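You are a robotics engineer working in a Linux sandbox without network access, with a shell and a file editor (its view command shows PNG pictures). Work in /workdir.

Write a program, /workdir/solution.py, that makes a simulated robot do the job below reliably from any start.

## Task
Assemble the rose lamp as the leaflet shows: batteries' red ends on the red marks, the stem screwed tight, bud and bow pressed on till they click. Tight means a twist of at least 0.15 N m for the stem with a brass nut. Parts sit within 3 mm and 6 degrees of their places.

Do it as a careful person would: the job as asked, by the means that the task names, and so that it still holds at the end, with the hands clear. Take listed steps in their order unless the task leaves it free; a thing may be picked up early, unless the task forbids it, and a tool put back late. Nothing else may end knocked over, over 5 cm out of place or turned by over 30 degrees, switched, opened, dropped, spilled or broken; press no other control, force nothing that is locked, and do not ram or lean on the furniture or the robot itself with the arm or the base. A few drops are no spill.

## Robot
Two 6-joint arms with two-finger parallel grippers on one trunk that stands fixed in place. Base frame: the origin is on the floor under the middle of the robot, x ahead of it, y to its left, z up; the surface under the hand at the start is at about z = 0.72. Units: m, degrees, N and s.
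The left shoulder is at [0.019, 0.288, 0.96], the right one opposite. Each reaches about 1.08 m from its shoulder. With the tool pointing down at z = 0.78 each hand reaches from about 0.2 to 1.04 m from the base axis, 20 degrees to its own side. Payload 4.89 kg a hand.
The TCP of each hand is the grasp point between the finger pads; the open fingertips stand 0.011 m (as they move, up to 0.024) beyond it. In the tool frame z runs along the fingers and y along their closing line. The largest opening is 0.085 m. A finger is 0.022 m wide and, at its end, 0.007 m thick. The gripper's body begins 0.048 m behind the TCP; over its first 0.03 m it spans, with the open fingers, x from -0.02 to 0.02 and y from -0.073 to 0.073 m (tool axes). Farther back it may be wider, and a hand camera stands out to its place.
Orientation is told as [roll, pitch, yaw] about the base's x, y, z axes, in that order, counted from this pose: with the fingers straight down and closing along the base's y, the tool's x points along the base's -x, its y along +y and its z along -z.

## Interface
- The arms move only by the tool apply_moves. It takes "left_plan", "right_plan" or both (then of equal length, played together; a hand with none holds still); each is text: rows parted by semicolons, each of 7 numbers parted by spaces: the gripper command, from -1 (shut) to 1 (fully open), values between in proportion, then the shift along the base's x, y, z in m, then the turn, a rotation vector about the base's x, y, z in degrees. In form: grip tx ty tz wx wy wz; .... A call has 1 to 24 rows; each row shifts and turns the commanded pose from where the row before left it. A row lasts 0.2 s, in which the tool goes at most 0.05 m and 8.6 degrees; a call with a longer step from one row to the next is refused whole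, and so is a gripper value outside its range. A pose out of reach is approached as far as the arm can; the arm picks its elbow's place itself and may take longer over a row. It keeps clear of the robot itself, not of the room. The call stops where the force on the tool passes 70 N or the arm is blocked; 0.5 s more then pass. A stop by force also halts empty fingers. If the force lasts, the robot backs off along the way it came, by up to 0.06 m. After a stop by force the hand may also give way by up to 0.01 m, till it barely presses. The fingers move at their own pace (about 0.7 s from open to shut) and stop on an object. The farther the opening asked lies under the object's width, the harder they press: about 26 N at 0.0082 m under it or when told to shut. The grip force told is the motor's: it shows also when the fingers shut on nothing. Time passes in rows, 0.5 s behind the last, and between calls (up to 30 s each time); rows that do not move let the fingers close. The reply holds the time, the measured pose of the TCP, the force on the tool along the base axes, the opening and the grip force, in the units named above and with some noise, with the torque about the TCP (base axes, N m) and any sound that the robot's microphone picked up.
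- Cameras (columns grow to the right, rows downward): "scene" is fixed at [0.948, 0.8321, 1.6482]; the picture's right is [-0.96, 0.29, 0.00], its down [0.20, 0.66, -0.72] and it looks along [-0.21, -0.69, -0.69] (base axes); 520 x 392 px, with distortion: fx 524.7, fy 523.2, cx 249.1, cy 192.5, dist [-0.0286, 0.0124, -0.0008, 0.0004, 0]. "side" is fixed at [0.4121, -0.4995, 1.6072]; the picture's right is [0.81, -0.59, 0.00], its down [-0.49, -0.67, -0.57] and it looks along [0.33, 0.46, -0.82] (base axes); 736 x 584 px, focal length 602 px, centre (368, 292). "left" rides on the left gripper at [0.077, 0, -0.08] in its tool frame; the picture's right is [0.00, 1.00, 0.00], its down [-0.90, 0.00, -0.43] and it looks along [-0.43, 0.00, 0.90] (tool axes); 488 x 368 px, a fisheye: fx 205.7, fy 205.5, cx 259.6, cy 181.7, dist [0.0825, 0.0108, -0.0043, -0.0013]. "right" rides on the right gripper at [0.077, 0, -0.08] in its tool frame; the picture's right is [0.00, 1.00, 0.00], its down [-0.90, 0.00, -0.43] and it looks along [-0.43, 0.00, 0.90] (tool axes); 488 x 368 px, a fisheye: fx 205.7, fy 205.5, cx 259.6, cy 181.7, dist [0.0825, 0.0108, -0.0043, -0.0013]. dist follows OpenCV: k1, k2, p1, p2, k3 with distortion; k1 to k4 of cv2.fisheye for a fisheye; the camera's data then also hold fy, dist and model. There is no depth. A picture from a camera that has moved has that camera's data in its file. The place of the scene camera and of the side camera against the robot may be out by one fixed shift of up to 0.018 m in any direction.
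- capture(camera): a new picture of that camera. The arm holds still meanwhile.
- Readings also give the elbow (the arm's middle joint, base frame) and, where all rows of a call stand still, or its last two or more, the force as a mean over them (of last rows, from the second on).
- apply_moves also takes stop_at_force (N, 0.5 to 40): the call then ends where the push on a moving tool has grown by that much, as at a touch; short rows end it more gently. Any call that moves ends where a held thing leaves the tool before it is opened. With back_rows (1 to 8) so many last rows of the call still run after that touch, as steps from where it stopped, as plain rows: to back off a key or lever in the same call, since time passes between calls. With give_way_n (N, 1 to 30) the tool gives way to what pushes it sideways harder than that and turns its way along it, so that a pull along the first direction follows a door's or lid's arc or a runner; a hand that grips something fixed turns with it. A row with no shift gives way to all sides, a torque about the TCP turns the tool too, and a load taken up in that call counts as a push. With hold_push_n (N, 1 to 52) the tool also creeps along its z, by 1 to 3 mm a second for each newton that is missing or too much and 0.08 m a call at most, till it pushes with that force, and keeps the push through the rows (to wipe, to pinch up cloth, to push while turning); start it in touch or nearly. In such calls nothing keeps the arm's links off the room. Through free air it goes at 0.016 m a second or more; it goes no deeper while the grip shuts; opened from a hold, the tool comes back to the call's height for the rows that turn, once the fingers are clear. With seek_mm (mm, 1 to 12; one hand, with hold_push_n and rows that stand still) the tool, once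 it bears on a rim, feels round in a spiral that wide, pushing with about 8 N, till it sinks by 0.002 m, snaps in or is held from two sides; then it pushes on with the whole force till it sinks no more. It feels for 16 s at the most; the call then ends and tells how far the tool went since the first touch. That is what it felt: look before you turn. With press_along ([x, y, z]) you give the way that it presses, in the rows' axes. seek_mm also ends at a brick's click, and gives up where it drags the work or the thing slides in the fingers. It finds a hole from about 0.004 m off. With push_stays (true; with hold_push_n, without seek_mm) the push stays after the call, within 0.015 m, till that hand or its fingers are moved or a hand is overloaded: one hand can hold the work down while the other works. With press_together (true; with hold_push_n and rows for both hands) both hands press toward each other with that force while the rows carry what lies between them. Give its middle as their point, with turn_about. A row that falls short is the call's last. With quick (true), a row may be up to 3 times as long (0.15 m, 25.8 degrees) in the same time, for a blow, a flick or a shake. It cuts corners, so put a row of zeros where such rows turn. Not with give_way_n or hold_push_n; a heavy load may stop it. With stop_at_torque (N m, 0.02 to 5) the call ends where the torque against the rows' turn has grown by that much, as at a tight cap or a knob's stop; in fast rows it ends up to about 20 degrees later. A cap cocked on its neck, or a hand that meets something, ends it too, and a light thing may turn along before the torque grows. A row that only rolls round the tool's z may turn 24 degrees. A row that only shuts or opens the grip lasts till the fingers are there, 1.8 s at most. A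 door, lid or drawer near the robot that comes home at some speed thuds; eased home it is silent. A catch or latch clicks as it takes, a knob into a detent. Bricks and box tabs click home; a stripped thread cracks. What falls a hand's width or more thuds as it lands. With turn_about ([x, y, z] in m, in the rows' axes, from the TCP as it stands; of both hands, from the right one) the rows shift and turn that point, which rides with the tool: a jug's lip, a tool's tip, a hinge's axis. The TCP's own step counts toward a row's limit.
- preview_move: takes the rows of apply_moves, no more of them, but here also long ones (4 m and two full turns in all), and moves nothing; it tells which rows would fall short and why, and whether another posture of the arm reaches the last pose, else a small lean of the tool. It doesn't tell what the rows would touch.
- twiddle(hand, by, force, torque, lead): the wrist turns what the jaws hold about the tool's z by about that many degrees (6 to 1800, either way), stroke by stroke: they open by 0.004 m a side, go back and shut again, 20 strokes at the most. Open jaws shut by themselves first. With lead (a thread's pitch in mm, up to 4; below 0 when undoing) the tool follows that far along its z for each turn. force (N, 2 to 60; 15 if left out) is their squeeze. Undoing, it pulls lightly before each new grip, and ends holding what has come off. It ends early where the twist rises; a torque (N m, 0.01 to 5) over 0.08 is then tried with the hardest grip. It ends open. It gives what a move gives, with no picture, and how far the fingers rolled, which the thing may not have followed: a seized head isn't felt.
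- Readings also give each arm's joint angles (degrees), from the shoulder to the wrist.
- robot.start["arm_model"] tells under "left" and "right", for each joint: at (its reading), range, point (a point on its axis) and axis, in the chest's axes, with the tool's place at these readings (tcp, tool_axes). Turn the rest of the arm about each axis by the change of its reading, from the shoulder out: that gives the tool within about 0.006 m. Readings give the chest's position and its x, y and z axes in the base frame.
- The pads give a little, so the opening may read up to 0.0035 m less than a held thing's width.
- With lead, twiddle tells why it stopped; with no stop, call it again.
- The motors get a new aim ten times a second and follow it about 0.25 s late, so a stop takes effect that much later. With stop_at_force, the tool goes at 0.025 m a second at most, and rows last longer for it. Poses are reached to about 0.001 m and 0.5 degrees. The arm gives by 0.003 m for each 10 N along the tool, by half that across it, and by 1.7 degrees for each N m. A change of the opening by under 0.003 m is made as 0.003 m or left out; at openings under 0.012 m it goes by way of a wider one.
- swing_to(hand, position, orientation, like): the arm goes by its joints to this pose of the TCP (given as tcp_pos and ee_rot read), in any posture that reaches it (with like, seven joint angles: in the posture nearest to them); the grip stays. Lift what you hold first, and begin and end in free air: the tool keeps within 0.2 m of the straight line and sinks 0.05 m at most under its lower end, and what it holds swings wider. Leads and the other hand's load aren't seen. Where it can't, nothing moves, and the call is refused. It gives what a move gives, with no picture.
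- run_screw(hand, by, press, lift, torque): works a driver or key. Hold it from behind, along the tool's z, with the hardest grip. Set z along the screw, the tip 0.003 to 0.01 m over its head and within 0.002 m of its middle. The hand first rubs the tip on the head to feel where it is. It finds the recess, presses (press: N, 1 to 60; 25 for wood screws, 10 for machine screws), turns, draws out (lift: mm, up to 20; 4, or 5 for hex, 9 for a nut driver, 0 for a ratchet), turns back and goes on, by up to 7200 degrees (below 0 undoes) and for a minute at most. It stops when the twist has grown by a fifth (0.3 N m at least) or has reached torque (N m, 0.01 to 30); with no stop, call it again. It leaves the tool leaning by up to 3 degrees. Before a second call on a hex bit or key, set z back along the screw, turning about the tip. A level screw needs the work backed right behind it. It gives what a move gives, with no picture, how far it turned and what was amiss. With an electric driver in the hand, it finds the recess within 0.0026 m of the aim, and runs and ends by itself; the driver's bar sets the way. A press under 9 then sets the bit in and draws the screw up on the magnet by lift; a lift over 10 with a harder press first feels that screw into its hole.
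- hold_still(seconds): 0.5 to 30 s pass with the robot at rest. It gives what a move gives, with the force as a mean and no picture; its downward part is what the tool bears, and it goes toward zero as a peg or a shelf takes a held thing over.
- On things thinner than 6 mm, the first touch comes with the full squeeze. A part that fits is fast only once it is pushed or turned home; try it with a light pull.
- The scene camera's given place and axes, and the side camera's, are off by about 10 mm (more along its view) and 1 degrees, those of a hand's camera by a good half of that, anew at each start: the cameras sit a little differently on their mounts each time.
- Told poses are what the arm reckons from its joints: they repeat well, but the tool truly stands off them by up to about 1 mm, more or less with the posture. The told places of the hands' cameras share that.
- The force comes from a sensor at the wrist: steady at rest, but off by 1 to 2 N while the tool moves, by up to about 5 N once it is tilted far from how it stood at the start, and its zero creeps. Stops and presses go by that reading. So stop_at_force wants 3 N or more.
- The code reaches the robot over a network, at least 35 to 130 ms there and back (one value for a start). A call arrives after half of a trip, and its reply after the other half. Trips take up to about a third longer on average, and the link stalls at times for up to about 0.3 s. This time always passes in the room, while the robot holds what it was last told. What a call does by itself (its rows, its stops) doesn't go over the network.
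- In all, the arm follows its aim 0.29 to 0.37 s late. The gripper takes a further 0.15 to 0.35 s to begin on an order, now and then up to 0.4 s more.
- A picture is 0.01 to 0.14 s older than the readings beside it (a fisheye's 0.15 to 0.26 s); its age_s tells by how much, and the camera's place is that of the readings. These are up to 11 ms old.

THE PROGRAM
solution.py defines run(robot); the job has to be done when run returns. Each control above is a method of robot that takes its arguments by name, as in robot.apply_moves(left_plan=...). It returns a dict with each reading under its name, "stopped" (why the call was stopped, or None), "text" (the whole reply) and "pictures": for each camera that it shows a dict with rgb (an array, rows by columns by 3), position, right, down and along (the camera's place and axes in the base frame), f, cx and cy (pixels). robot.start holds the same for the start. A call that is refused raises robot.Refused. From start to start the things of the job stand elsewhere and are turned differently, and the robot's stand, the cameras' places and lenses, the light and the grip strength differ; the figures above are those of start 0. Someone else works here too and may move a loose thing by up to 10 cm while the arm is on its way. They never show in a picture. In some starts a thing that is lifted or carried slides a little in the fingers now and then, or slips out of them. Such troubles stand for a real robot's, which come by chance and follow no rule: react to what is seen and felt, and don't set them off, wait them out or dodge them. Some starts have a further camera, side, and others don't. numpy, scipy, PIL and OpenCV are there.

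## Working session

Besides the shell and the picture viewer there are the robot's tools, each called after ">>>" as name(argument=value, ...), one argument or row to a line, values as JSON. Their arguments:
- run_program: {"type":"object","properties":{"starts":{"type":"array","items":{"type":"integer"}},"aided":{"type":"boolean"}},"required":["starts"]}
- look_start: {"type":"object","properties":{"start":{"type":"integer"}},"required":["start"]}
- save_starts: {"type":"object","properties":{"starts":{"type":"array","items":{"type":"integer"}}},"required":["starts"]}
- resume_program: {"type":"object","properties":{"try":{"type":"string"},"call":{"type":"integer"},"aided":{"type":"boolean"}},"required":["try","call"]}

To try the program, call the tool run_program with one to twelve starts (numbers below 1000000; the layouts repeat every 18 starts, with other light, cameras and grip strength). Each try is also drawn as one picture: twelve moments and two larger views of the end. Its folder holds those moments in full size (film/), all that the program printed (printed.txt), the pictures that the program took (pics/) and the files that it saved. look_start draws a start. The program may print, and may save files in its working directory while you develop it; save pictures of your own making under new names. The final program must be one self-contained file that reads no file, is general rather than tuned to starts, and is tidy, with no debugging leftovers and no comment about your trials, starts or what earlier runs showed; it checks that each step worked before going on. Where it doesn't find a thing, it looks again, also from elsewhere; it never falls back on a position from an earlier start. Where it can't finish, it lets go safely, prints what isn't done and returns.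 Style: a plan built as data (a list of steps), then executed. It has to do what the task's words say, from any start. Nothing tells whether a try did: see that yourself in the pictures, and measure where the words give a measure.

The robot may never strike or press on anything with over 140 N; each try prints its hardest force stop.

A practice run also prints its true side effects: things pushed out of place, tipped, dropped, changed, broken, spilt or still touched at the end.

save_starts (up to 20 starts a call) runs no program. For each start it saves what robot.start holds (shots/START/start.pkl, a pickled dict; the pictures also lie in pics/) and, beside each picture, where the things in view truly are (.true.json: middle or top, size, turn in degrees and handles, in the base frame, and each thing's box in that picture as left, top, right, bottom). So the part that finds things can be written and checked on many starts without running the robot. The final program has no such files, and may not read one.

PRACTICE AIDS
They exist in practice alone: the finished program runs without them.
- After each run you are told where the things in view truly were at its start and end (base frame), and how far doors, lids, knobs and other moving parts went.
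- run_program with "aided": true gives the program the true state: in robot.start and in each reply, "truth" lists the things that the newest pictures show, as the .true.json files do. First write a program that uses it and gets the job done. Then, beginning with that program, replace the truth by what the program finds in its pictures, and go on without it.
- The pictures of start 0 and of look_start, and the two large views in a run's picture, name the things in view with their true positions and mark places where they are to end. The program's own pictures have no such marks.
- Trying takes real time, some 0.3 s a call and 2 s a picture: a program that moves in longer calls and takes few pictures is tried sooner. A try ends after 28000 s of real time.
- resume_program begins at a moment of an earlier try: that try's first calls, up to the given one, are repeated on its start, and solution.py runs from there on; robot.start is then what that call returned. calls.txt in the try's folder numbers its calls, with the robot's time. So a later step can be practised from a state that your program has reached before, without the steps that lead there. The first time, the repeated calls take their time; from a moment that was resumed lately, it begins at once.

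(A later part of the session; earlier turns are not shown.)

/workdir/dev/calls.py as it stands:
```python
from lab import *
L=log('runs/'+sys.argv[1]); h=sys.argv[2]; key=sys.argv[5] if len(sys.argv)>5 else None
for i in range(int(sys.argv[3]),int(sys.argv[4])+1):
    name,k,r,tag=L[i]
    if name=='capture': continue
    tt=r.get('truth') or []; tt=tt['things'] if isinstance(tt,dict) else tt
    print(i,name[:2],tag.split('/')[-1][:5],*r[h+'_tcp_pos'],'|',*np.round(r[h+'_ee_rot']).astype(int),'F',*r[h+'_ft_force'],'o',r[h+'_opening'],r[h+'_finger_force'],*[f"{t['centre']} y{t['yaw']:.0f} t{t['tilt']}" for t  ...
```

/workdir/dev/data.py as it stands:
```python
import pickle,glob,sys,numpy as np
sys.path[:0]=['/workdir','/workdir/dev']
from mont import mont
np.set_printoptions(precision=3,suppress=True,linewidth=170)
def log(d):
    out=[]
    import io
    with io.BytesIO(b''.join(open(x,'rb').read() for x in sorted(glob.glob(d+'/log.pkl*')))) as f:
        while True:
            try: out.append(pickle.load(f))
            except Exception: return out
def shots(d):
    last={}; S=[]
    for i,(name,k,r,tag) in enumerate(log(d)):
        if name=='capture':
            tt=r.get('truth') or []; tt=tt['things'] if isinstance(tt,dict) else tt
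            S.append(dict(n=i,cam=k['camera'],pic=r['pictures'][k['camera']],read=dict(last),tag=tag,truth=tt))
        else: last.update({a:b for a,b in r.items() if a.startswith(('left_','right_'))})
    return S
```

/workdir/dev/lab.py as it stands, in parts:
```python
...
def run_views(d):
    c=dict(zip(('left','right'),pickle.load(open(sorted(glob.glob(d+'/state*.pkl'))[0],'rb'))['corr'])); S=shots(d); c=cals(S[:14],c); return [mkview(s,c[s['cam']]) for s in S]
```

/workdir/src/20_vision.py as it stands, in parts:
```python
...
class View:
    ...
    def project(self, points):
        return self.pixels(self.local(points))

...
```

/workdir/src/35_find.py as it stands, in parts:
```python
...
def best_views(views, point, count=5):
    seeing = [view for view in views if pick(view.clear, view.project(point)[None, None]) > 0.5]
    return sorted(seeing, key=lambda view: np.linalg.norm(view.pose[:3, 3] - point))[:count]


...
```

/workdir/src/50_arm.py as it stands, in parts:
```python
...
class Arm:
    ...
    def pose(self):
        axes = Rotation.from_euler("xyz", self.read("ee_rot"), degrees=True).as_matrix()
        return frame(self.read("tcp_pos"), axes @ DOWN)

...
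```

>>> run_program(
  starts=[90,93,96,99,102,105],
  aided=true,
)

```text
start 90: the program ran to its end; ended at 2579 s after 1270 calls; force stops 0; side effects: rl calyx on the floor; picture: runs/059_start90/film.png
truly, at the start (base frame, m): round lamp base middle [0.739, -0.134, 0.745], turned -94.0 degrees; white battery with a red end middle [0.591, -0.124, 0.731], turned 165.0 degrees; white battery with a red end middle [0.592, -0.008, 0.727], turned -127.0 degrees; moss green cover middle [0.79, -0.287, 0.729], turned -92.0 degrees; sleeve with two leaves middle [0.69, 0.044, 0.747], turned -87.0 degrees; pale green calyx middle [0.661, -0.297, 0.728], turned -4.0 degrees; wide red petal cup middle [0.897, 0.222, 0.737], turned 121.0 degrees; narrow pink petal cup middle [0.765, 0.06, 0.749], turned -144.0 degrees; clear dome middle [0.664, -0.4, 0.813], turned -89.0 degrees; stem with a brass nut middle [0.847, -0.149, 0.728], turned -46.0 degrees; cream light bud middle [0.631, -0.274, 0.729], turned 118.0 degrees; purple rosette bow middle [0.78, -0.391, 0.732], turned -119.0 degrees; gold grooved post middle [0.735, 0.255, 0.812], turned -180.0 degrees; yellow posy middle [0.68, 0.255, 0.754], turned -90.0 degrees; white name card middle [0.62, 0.295, 0.745], turned -90.0 degrees; gold grooved post middle [0.735, 0.335, 0.812], turned -180.0 degrees
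truly, at the end (base frame, m): round lamp base middle [0.742, -0.13, 0.745], turned -99.0 degrees; white battery with a red end middle [0.769, -0.134, 0.735], turned 81.0 degrees; white battery with a red end middle [0.714, -0.125, 0.735], turned -100.0 degrees; moss green cover middle [0.741, -0.13, 0.752], turned -81.0 degrees; sleeve with two leaves middle [0.742, -0.13, 0.791], turned -132.0 degrees; pale green calyx middle [-0.653, 0.609, 0.008], turned 159.0 degrees; wide red petal cup middle [0.897, 0.222, 0.737], turned 121.0 degrees; narrow pink petal cup middle [0.765, 0.06, 0.749], turned -144.0 degrees; clear dome middle [0.664, -0.4, 0.813], turned -89.0 degrees; stem with a brass nut middle [0.742, -0.13, 0.803], turned 58.0 degrees; cream light bud middle [0.631, -0.274, 0.729], turned 118.0 degrees; purple rosette bow middle [0.78, -0.391, 0.732], turned -119.0 degrees; pink flower crown middle [0.62, 0.5, 0.751], turned -90.0 degrees; white name card middle [0.62, 0.295, 0.745], turned -90.0 degrees; yellow posy middle [0.68, 0.335, 0.754], turned -90.0 degrees; folded teal t-shirt middle [0.7, -0.622, 0.751], turned -89.0 degrees
Not done: slide the calyx on; slide the red cup on; slide the pink cup on; press the bud on; put the dome on; press the bow on.

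start 93: the program ran to its end; ended at 2194 s after 1072 calls; force stops 0; side effects: none; picture: runs/059_start93/film.png
truly, at the start (base frame, m): round lamp base middle [0.82, -0.01, 0.745], turned -109.0 degrees; white battery with a red end middle [0.711, -0.162, 0.727], turned 75.0 degrees; white battery with a red end middle [0.779, -0.146, 0.727], turned -129.0 degrees; moss green cover middle [0.944, -0.27, 0.729], turned -9.0 degrees; sleeve with two leaves middle [0.647, 0.045, 0.737], turned -81.0 degrees; pale green calyx middle [0.664, 0.162, 0.728], turned -175.0 degrees; wide red petal cup middle [0.774, 0.164, 0.747], turned 100.0 degrees; narrow pink petal cup middle [0.879, 0.178, 0.739], turned -43.0 degrees; clear dome middle [0.729, -0.273, 0.813], turned -87.0 degrees; stem with a brass nut middle [0.664, 0.285, 0.728], turned 156.0 degrees; cream light bud middle [0.868, 0.35, 0.729], turned 166.0 degrees; purple rosette bow middle [0.631, -0.144, 0.732], turned 159.0 degrees; gold grooved post middle [0.785, 0.355, 0.812], turned -180.0 degrees; gold grooved post middle [0.785, 0.435, 0.812], turned -180.0 degrees; yellow posy middle [0.73, 0.355, 0.754], turned -90.0 degrees; yellow posy middle [0.73, 0.435, 0.754], turned -90.0 degrees
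truly, at the end (base frame, m): round lamp base middle [0.82, -0.007, 0.745], turned -118.0 degrees; white battery with a red end middle [0.845, -0.02, 0.735], turned 62.0 degrees; white battery with a red end middle [0.795, 0.006, 0.735], turned -118.0 degrees; moss green cover middle [0.82, -0.007, 0.752], turned 44.0 degrees; sleeve with two leaves middle [0.792, -0.029, 0.759], turned -74.0 degrees; pale green calyx middle [0.687, 0.106, 0.728], turned -93.0 degrees; wide red petal cup middle [0.774, 0.164, 0.747], turned 100.0 degrees; narrow pink petal cup middle [0.879, 0.178, 0.739], turned -43.0 degrees; clear dome middle [0.729, -0.273, 0.813], turned -87.0 degrees; stem with a brass nut middle [0.82, -0.007, 0.803], turned -65.0 degrees; cream light bud middle [0.868, 0.35, 0.729], turned 166.0 degrees; purple rosette bow middle [0.631, -0.144, 0.732], turned 159.0 degrees; pink flower crown middle [0.67, 0.6, 0.751], turned -90.0 degrees; white name card middle [0.67, 0.395, 0.745], turned -90.0 degrees; yellow posy middle [0.73, 0.435, 0.754], turned -90.0 degrees; folded teal t-shirt middle [0.75, -0.522, 0.751], turned -89.0 degrees
Not done: slide the leaf sleeve on; slide the calyx on; slide the red cup on; slide the pink cup on; press the bud on; put the dome on; press the bow on.

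start 96: the program ran to its end; ended at 1571 s after 868 calls; force stops 0; side effects: rl stem on the floor; picture: runs/059_start96/film.png
truly, at the start (base frame, m): round lamp base middle [0.751, -0.001, 0.745], turned -69.0 degrees; white battery with a red end middle [0.69, -0.046, 0.727], turned 99.0 degrees; white battery with a red end middle [0.62, 0.168, 0.727], turned 151.0 degrees; moss green cover middle [0.799, -0.176, 0.729], turned -89.0 degrees; sleeve with two leaves middle [0.582, 0.043, 0.737], turned -93.0 degrees; pale green calyx middle [0.738, 0.144, 0.738], turned 126.0 degrees; wide red petal cup middle [0.885, 0.312, 0.737], turned 136.0 degrees; narrow pink petal cup middle [0.801, 0.322, 0.739], turned 170.0 degrees; clear dome middle [0.653, -0.293, 0.813], turned 120.0 degrees; stem with a brass nut middle [0.6, 0.213, 0.728], turned 169.0 degrees; cream light bud middle [0.825, 0.118, 0.729], turned 43.0 degrees; purple rosette bow middle [0.689, -0.15, 0.732], turned -63.0 degrees; gold grooved post middle [0.735, 0.355, 0.812], turned -180.0 degrees; gold grooved post middle [0.735, 0.435, 0.812], turned -180.0 degrees; yellow posy middle [0.68, 0.355, 0.754], turned -90.0 degrees; yellow posy middle [0.68, 0.435, 0.754], turned -90.0 degrees
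truly, at the end (base frame, m): round lamp base middle [0.751, -0.001, 0.745], turned -69.0 degrees; white battery with a red end middle [0.726, -0.011, 0.735], turned -69.0 degrees; white battery with a red end middle [0.778, 0.009, 0.735], turned 111.0 degrees; moss green cover middle [0.752, -0.002, 0.752], turned -75.0 degrees; sleeve with two leaves middle [0.582, 0.043, 0.737], turned -93.0 degrees; pale green calyx middle [0.738, 0.144, 0.738], turned 126.0 degrees; wide red petal cup middle [0.885, 0.312, 0.737], turned 136.0 degrees; narrow pink petal cup middle [0.801, 0.322, 0.739], turned 170.0 degrees; clear dome middle [0.653, -0.293, 0.813], turned 120.0 degrees; stem with a brass nut middle [0.255, 0.667, 0.009], turned 19.0 degrees; cream light bud middle [0.825, 0.118, 0.729], turned 43.0 degrees; purple rosette bow middle [0.689, -0.15, 0.732], turned -63.0 degrees; pink flower crown middle [0.62, 0.6, 0.751], turned -90.0 degrees; white name card middle [0.62, 0.395, 0.745], turned -90.0 degrees; yellow posy middle [0.68, 0.435, 0.754], turned -90.0 degrees; folded teal t-shirt middle [0.7, -0.522, 0.751], turned -89.0 degrees
Not done: screw the stem on; tighten the stem; slide the leaf sleeve on; slide the calyx on; slide the red cup on; slide the pink cup on; press the bud on; put the dome on; press the bow on.

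start 99: the program ran to its end; ended at 1599 s after 882 calls; force stops 0; side effects: rl stem on the floor; picture: runs/059_start99/film.png
truly, at the start (base frame, m): round lamp base middle [0.765, -0.211, 0.745], turned -88.0 degrees; white battery with a red end middle [0.597, -0.019, 0.727], turned 45.0 degrees; white battery with a red end middle [0.854, -0.172, 0.727], turned 88.0 degrees; moss green cover middle [0.764, -0.351, 0.729], turned -83.0 degrees; sleeve with two leaves middle [0.631, -0.147, 0.743], turned 173.0 degrees; pale green calyx middle [0.644, -0.341, 0.728], turned 36.0 degrees; wide red petal cup middle [0.821, 0.06, 0.739], turned 79.0 degrees; narrow pink petal cup middle [0.793, 0.209, 0.739], turned 127.0 degrees; clear dome middle [0.623, -0.445, 0.813], turned 3.0 degrees; stem with a brass nut middle [0.764, -0.067, 0.739], turned -24.0 degrees; cream light bud middle [0.682, -0.276, 0.729], turned 129.0 degrees; purple rosette bow middle [0.815, -0.452, 0.732], turned 98.0 degrees; gold grooved post middle [0.735, 0.205, 0.812], turned -180.0 degrees; gold grooved post middle [0.735, 0.285, 0.812], turned -180.0 degrees; yellow posy middle [0.68, 0.205, 0.754], turned -90.0 degrees; yellow posy middle [0.68, 0.285, 0.754], turned -90.0 degrees
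truly, at the end (base frame, m): round lamp base middle [0.764, -0.211, 0.745], turned -88.0 degrees; white battery with a red end middle [0.792, -0.211, 0.735], turned 92.0 degrees; white battery with a red end middle [0.736, -0.212, 0.735], turned -88.0 degrees; moss green cover middle [0.764, -0.211, 0.752], turned 25.0 degrees; sleeve with two leaves middle [0.631, -0.147, 0.743], turned 173.0 degrees; pale green calyx middle [0.644, -0.341, 0.728], turned 36.0 degrees; wide red petal cup middle [0.821, 0.06, 0.739], turned 79.0 degrees; narrow pink petal cup middle [0.793, 0.209, 0.739], turned 127.0 degrees; clear dome middle [0.623, -0.445, 0.813], turned 3.0 degrees; stem with a brass nut middle [0.489, -0.206, 0.009], turned -48.0 degrees; cream light bud middle [0.682, -0.276, 0.729], turned 129.0 degrees; purple rosette bow middle [0.815, -0.452, 0.732], turned 98.0 degrees; pink flower crown middle [0.62, 0.45, 0.751], turned -90.0 degrees; red lettered panel middle [0.618, 0.705, 0.759], turned -90.0 degrees; folded teal t-shirt middle [0.7, -0.672, 0.751], turned -89.0 degrees; blue lettered panel middle [0.682, 0.705, 0.759], turned -90.0 degrees
Not done: screw the stem on; tighten the stem; slide the leaf sleeve on; slide the calyx on; slide the red cup on; slide the pink cup on; press the bud on; put the dome on; press the bow on.

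start 102: the program ran to its end; ended at 1361 s after 755 calls; force stops 0; side effects: none; picture: runs/059_start102/film.png
truly, at the start (base frame, m): round lamp base middle [0.8, -0.19, 0.745], turned -90.0 degrees; white battery with a red end middle [0.644, -0.151, 0.727], turned 98.0 degrees; white battery with a red end middle [0.674, -0.438, 0.727], turned 117.0 degrees; moss green cover middle [0.862, -0.328, 0.729], turned 2.0 degrees; sleeve with two leaves middle [0.925, 0.166, 0.737], turned 62.0 degrees; pale green calyx middle [0.656, 0.121, 0.728], turned -102.0 degrees; wide red petal cup middle [0.756, 0.061, 0.747], turned -91.0 degrees; narrow pink petal cup middle [0.664, -0.003, 0.739], turned -60.0 degrees; clear dome middle [0.774, -0.466, 0.813], turned 169.0 degrees; stem with a brass nut middle [0.737, -0.033, 0.742], turned -76.0 degrees; cream light bud middle [0.867, -0.1, 0.729], turned 72.0 degrees; purple rosette bow middle [0.746, -0.318, 0.732], turned -66.0 degrees; gold grooved post middle [0.785, 0.205, 0.812], turned -180.0 degrees; yellow posy middle [0.73, 0.205, 0.754], turned -90.0 degrees; white name card middle [0.67, 0.245, 0.745], turned -90.0 degrees; gold grooved post middle [0.785, 0.285, 0.812], turned -180.0 degrees
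truly, at the end (base frame, m): round lamp base middle [0.8, -0.19, 0.745], turned -90.0 degrees; white battery with a red end middle [0.773, -0.189, 0.735], turned -90.0 degrees; white battery with a red end middle [0.666, -0.412, 0.745], turned 108.0 degrees; moss green cover middle [0.862, -0.328, 0.729], turned 2.0 degrees; sleeve with two leaves middle [0.925, 0.166, 0.737], turned 62.0 degrees; pale green calyx middle [0.656, 0.121, 0.728], turned -102.0 degrees; wide red petal cup middle [0.756, 0.061, 0.747], turned -91.0 degrees; narrow pink petal cup middle [0.664, -0.003, 0.739], turned -60.0 degrees; clear dome middle [0.774, -0.466, 0.813], turned 169.0 degrees; stem with a brass nut middle [0.737, -0.033, 0.742], turned -76.0 degrees; cream light bud middle [0.867, -0.1, 0.729], turned 72.0 degrees; purple rosette bow middle [0.746, -0.318, 0.732], turned -66.0 degrees; pink flower crown middle [0.67, 0.45, 0.751], turned -90.0 degrees; red lettered panel middle [0.668, 0.705, 0.759], turned -90.0 degrees; white name card middle [0.67, 0.245, 0.745], turned -90.0 degrees; yellow posy middle [0.73, 0.285, 0.754], turned -90.0 degrees
Not done: lay in the second battery; put the cover in; screw the stem on; tighten the stem; slide the leaf sleeve on; slide the calyx on; slide the red cup on; slide the pink cup on; press the bud on; put the dome on; press the bow on.

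start 105: the program ran to its end; ended at 2423 s after 1212 calls; force stops 0; side effects: none; picture: runs/059_start105/film.png
truly, at the start (base frame, m): round lamp base middle [0.745, -0.16, 0.745], turned -89.0 degrees; white battery with a red end middle [0.578, -0.247, 0.727], turned 68.0 degrees; white battery with a red end middle [0.844, -0.15, 0.727], turned 124.0 degrees; moss green cover middle [0.852, -0.349, 0.729], turned 8.0 degrees; sleeve with two leaves middle [0.711, 0.016, 0.747], turned -68.0 degrees; pale green calyx middle [0.617, 0.055, 0.728], turned 45.0 degrees; wide red petal cup middle [0.837, 0.198, 0.737], turned 19.0 degrees; narrow pink petal cup middle [0.613, 0.175, 0.739], turned 101.0 degrees; clear dome middle [0.652, -0.397, 0.813], turned -128.0 degrees; stem with a brass nut middle [0.908, 0.219, 0.729], turned 95.0 degrees; cream light bud middle [0.668, -0.096, 0.729], turned 10.0 degrees; purple rosette bow middle [0.685, -0.276, 0.732], turned -84.0 degrees; gold grooved post middle [0.735, 0.255, 0.812], turned -180.0 degrees; yellow posy middle [0.68, 0.255, 0.754], turned -90.0 degrees; white name card middle [0.62, 0.295, 0.745], turned -90.0 degrees; gold grooved post middle [0.735, 0.335, 0.812], turned -180.0 degrees
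truly, at the end (base frame, m): round lamp base middle [0.746, -0.161, 0.745], turned -101.0 degrees; white battery with a red end middle [0.718, -0.156, 0.735], turned -101.0 degrees; white battery with a red end middle [0.773, -0.166, 0.735], turned 80.0 degrees; moss green cover middle [0.746, -0.162, 0.752], turned 106.0 degrees; sleeve with two leaves middle [0.746, -0.161, 0.791], turned -27.0 degrees; pale green calyx middle [0.816, 0.176, 0.729], turned 139.0 degrees; wide red petal cup middle [0.793, 0.154, 0.748], turned 13.0 degrees; narrow pink petal cup middle [0.613, 0.175, 0.739], turned 101.0 degrees; clear dome middle [0.652, -0.397, 0.813], turned -128.0 degrees; stem with a brass nut middle [0.746, -0.161, 0.803], turned -67.0 degrees; cream light bud middle [0.668, -0.096, 0.729], turned 10.0 degrees; purple rosette bow middle [0.685, -0.276, 0.732], turned -84.0 degrees; pink flower crown middle [0.62, 0.5, 0.751], turned -90.0 degrees; white name card middle [0.62, 0.295, 0.745], turned -90.0 degrees; yellow posy middle [0.68, 0.335, 0.754], turned -90.0 degrees; folded teal t-shirt middle [0.7, -0.622, 0.751], turned -89.0 degrees
Not done: slide the calyx on; slide the red cup on; slide the pink cup on; press the bud on; put the dome on; press the bow on.
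```

```bash
cd /workdir; ./keep 059; for s in 90 93 96 99 102 105; do echo "-- $s"; grep "DROP" runs/059_start$s/trace.txt | cut -c1-70; tac runs/059_start$s/trace.txt | sed '/DROP/q' | tac | grep -v "held\|sight\|==\|Not done" | sed "s/Setback at '[^']*'/SB/; s/  */ /g" | cut -c1-120 | head -${N:-9} | tail -n +3; done
```

```text
-- 90
    87 DROP first battery [ 0.5916 -0.1231  0.7952] tilt 10 | err [-0.
    227 DROP second battery [ 0.7114 -0.1314  0.7889] tilt 0 | err [-5
    315 DROP stem [ 0.8468 -0.1477  0.7486] tilt 98 | err [ 0.8  0.3 2
    594 DROP leaf sleeve [0.613  0.0644 0.803 ] tilt 0 | err [-12.  -5
    772 DROP calyx [ 0.6606 -0.0433  0.8184] tilt 6 | err [  0.6 253.7
SB: the calyx slipped out of the fingers.
SB: the calyx was not found.
 845 survey missing ['calyx']
SB: the calyx was not found.
 905 survey missing ['calyx']
SB: the calyx was not found.
 965 survey missing ['calyx']
-- 93
    90 DROP first battery [ 0.7377 -0.1144  0.7945] tilt 0 | err [  1.
    250 DROP cover [ 0.9439 -0.2707  0.7689] tilt 0 | err [-0.1  0.3 3
    346 DROP stem [0.697  0.1964 0.8006] tilt 86 | err [ 33.  -88.6  7
    553 DROP leaf sleeve [ 0.8001 -0.0609  0.9005] tilt 0 | err [ 5.1 
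SB: the leaf sleeve slipped out of the fingers.
 575 feel False [ 0.2 -0.3 -0.7] [ 0.8 0.1 -0.5]
 576 secure False excess -7.7
SB: the leaf sleeve was not found.
 647 survey missing ['leaf sleeve']
SB: the leaf sleeve was not found.
 707 survey missing ['leaf sleeve']
-- 96
    83 DROP first battery [ 0.6895 -0.0467  0.7466] tilt 0 | err [-0.5
    213 DROP second battery [0.6188 0.1681 0.7919] tilt 0 | err [-0.2 
    399 DROP stem [0.6469 0.1424 0.8319] tilt 0 | err [ 37.9 -26.6  69
 425 locate stem [0.7496 0.112 0.7393] tilt 99 | err [-0.4 0. 0.3] true tilt 98
 425 grasp left relay lean 99 tilt 38 open 0.023 roll -23 cost 0.64
SB: the fingers did not close well on the stem.
SB: the stem was not found.
 >> 447 810.6 ['heard: thud, thud, thud']
 504 survey missing ['stem']
SB: the stem was not found.
-- 99
    85 DROP first battery [ 0.8477 -0.1297  0.7961] tilt 2 | err [-6.3
    182 DROP second battery [ 0.7991 -0.2026  0.7987] tilt 0 | err [-3
    225 DROP cover [ 0.8292 -0.2127  0.8334] tilt 0 | err [ 65.2 138.3
    382 DROP stem [ 0.6166 -0.0448  0.798 ] tilt 92 | err [ 7.6  6.2 7
 >> 384 686.5 ['heard: thud']
SB: the stem slipped out of the fingers.
SB: the stem was not found.
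 457 survey missing ['stem']
SB: the stem was not found.
 517 survey missing ['stem']
SB: the stem was not found.
-- 102
    88 DROP first battery [ 0.7227 -0.3194  0.7918] tilt 0 | err [-27.
    185 DROP second battery [ 0.6738 -0.4381  0.888 ] tilt 0 | err [ -
SB: the second battery slipped out of the fingers.
SB: the second battery was not found.
 266 survey missing ['second battery', 'dome']
SB: the second battery was not found.
 330 survey missing ['second battery']
SB: the second battery was not found.
 394 survey missing ['second battery']
-- 105
    140 DROP second battery [ 0.6909 -0.1421  0.8214] tilt 0 | err [-8
    264 DROP cover [ 0.8255 -0.1634  0.8343] tilt 0 | err [-26.5 185.6
    382 DROP stem [0.8378 0.0626 0.869 ] tilt 99 | err [ -70.2 -156.4 
    556 DROP leaf sleeve [ 0.6883 -0.1291  0.856 ] tilt 0 | err [ -21.
    725 DROP calyx [ 0.7474 -0.0755  0.8745] tilt 0 | err [ 130.4 -130
    835 DROP red cup [0.8037 0.1695 0.8022] tilt 0 | err [-34.3 -27.5 
SB: the calyx was not found.
 908 survey missing ['calyx']
SB: the calyx was not found.
 968 survey missing ['calyx']
SB: the calyx was not found.
 1028 survey missing ['calyx']
SB: the calyx was not found.
```

```bash
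cd /workdir && W=130 ./tl 059_start90 "Done: slide the leaf" "slipped" | grep -v "sight"; ./py dev/calls.py 059_start90 right 769 778 calyx | cut -c1-150; echo; ./py dev/calls.py 059_start96 left 432 440 brass | cut -c1-150; echo;  W=130 ./tl 059_start99 "Done: put the cover" "slipped" | grep -v "sight"; ./py dev/calls.py 059_start99 right 378 386 brass | cut -c1-150; echo; W=130 ./tl 059_start105 "DROP calyx" "not found" | grep -v "sight"
```

```text
Done: slide the leaf sleeve on.
 756 locate calyx [ 0.6585 -0.2961 0.7275] tilt 0 | err [-2.5 0.9 -0.5] 0
 756 grasp left relay lean 0 tilt 20 open 0.062 roll 35 cost 0.61
 771 took 0.046 seen-hold [-1.2 -0.3 0.4]
 772 DROP calyx [ 0.6606 -0.0433 0.8184] tilt 6 | err [ 0.6 253.7 90.4] 0
 >> 773 1624.8 ['heard: thud, thud']
Setback at 'slide the calyx on': the calyx slipped out of the fingers.
769 ho take 0.4214 -0.5002 0.9984 | 0 0 0 F -0.6 -0.7 0.5 o 0.0224 0.0 [0.66, -0.297, 0.728] y-4 t0
771 ap take 0.4214 -0.5002 0.9984 | 0 0 0 F -0.6 -0.8 0.5 o 0.0224 0.1 [0.661, -0.297, 0.748] y-4 t0
772 ap put_d 0.4215 -0.5002 0.9984 | 0 0 0 F -0.6 -0.6 0.6 o 0.0224 0.0 [0.661, -0.041, 0.82] y68 t6
773 ap put_d 0.4215 -0.5001 0.9984 | 0 0 0 F -0.7 -0.6 0.4 o 0.0224 0.0 [-0.528, 0.505, 0.033] y71 t92
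774 ap put_d 0.4214 -0.5002 0.9984 | 0 0 0 F -0.6 -0.6 0.9 o 0.0224 0.1 [-0.653, 0.609, 0.008] y159 t180
775 ap put_d 0.4214 -0.5002 0.9984 | 0 0 0 F -0.7 -0.7 0.4 o 0.0224 0.1 [-0.653, 0.609, 0.008] y159 t180
776 ho put_d 0.4214 -0.5002 0.9984 | 0 0 0 F -0.7 -0.6 0.6 o 0.0224 0.1 [-0.653, 0.609, 0.008] y159 t180
777 ap put_d 0.4214 -0.5002 0.9984 | 0 0 0 F -0.9 -0.6 0.6 o 0.0224 0.2 [-0.653, 0.609, 0.008] y159 t180
778 ap locat 0.4215 -0.5002 0.9984 | 0 0 0 F -0.2 -1.1 0.7 o 0.0224 0.0 [-0.653, 0.609, 0.008] y159 t180

433 ap feel 0.7195 0.1013 0.7618 | 18 -35 -1 F 1.0 -0.7 0.4 o 0.0258 0.1 [0.748, 0.111, 0.738] y100 t98
434 ap take 0.7194 0.1013 0.762 | 18 -35 -1 F 0.9 -0.4 -0.2 o 0.0255 25.1 [0.748, 0.111, 0.738] y101 t98
435 ap take 0.7194 0.1013 0.762 | 18 -35 -1 F 0.8 -0.2 -0.3 o 0.0255 24.8 [0.748, 0.111, 0.738] y101 t98
436 ap take 0.7196 0.1014 0.8021 | 18 -35 -1 F 0.8 -0.4 -1.6 o 0.0252 24.6 [0.749, 0.111, 0.779] y101 t98
437 ap locat 0.7838 0.0605 0.8319 | 0 0 0 F 0.6 -0.2 -1.1 o 0.0252 24.5 [0.794, 0.059, 0.795] y110 t134
438 ho locat 0.7838 0.0605 0.832 | 0 0 0 F 0.8 0.0 -0.9 o 0.0252 24.9 [0.794, 0.059, 0.795] y110 t134
440 ap locat 0.7513 0.1355 0.8318 | 0 0 0 F 0.5 -0.9 -0.6 o 0.0252 25.0 [0.761, 0.134, 0.795] y110 t134

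Done: put the cover in.
 329 locate stem [ 0.7641 -0.0675 0.7383] tilt 98 | err [ 0.1 -0.5 -0.7] 98
 329 grasp left relay lean 98 tilt 7 open 0.023 roll -2 cost 0.00
 344 took 0.0067 seen-hold [ 0.1 -0.6 -0. ]
 353 feel False [-0. 0.1 0.3] [ 0.7 -0.5 -0.3]
 354 feel True [-0.2 -0.1 9.9] [ 0.5 -1.1 0.2]
 356 put [ 0.625 -0.051 0.822] tilt 7
 368 locate stem [ 0.6092 -0.0518 0.7286] tilt 98 | err [ 0.2 0.2 -0.4] 98
 368 grasp right relay lean 0 tilt 48 open 0.023 roll 24 cost 0.01
 381 took 0.0067 seen-hold [-2.8 4.6 3.2]
 382 DROP stem [ 0.6166 -0.0448 0.798 ] tilt 92 | err [ 7.6 6.2 70. ] 98
 >> 383 685.0 ['heard: thud']
 >> 384 686.5 ['heard: thud']
Setback at 'screw the stem on': the stem slipped out of the fingers.
378 ho take 0.6058 -0.0516 0.747 | 0 -48 -3 F 0.6 -1.9 0.3 o 0.0067 29.6 [0.609, -0.051, 0.728] y-121 t98
380 ap take 0.6065 -0.0525 0.7669 | 0 -48 -3 F -0.2 -1.0 -1.0 o 0.0067 29.3 [0.61, -0.052, 0.748] y-121 t98
381 ap take 0.6057 -0.0513 0.7668 | 0 -48 -3 F -0.5 -0.5 -1.1 o 0.0067 29.5 [0.609, -0.051, 0.748] y-121 t98
382 ap put_d 0.6152 -0.0444 0.8166 | -1 -42 -1 F -0.3 -0.7 -1.2 o 0.0067 29.3 [0.617, -0.045, 0.798] y-100 t92
383 ap put_d 0.6555 -0.0188 0.8295 | -1 -18 1 F 0.9 -0.5 -0.2 o 0.0187 0.1 [0.567, -0.157, 0.073] y-142 t1
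384 ap put_d 0.6555 -0.0188 0.8295 | -1 -18 1 F 0.8 -0.6 -0.3 o 0.0 24.4 [0.489, -0.206, 0.009] y-48 t98
385 ap put_d 0.6555 -0.0188 0.8295 | -1 -18 1 F 0.7 -0.6 -0.5 o 0.0 24.0 [0.489, -0.206, 0.009] y-48 t98
386 ho put_d 0.6555 -0.0188 0.8295 | -1 -18 1 F 0.8 -0.8 -0.3 o 0.0 24.2 [0.489, -0.206, 0.009] y-48 t98

 725 DROP calyx [ 0.7474 -0.0755 0.8745] tilt 0 | err [ 130.4 -130.5 146.5] 0
 >> 726 1521.1 ['heard: thud']
Setback at 'slide the calyx on': the calyx slipped out of the fingers.
Setback at 'slide the calyx on': the calyx was not found.
```

```bash
cd /workdir && cat > dev/e33.py <<'E'
from lab import *
ims=[]
for d,n,c in (('059_start93',560,(0.792,-0.029,0.759)),('059_start102',190,(0.666,-0.412,0.745)),('059_start105',840,(0.816,0.176,0.729))):
    V=[v for v in run_views('runs/'+d) if n<v.s['n']<n+100]; c=np.array(c); B=best_views(V,c,4); row=[]
    pickle.dump([(v.picture,v.tool,v.opening,v.calibration.mount,v.calibration.wood) for v in V],open(f'dev/views_{d}.pkl','wb'))
    for v in B:
        p=v.project(c); k=2.2*np.linalg.norm(v.pose[:3,3]-c)/0.2
        row.append(cv2.warpAffine(v.rgb,np.array([[k,0,150-k*p[0]],[0,k,150-k*p[1]]]),(300,300),flags=cv2.INTER_CUBIC))
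    ims.append(np.hstack(row))
cv2.imwrite('v/a.png',np.vstack(ims)[...,::-1])
E
./py dev/e33.py; W=130 ./tl 059_start105 "DROP calyx" "908 survey" | grep -v "sight"
```

```text
 725 DROP calyx [ 0.7474 -0.0755 0.8745] tilt 0 | err [ 130.4 -130.5 146.5] 0
 >> 726 1521.1 ['heard: thud']
Setback at 'slide the calyx on': the calyx slipped out of the fingers.
Setback at 'slide the calyx on': the calyx was not found.
 800 survey missing []
 812 locate calyx [0.8139 0.1604 0.7327] tilt 159 | err [-1.1 1.4 -0.3] 160
 822 locate red cup [0.8374 0.1973 0.7373] tilt 0 | err [-0.6 0.3 0.3] 0
 822 grasp left relay lean 0 tilt 0 open 0.070 roll -27 cost 0.21
 834 took 0.0545 seen-hold [ 0.1 -0.1 -0. ]
 835 DROP red cup [0.8037 0.1695 0.8022] tilt 0 | err [-34.3 -27.5 65.2] 0
Setback at 'slide the calyx on': the red cup slipped out of the fingers.
Setback at 'slide the calyx on': the calyx was not found.
 908 survey missing ['calyx']
```

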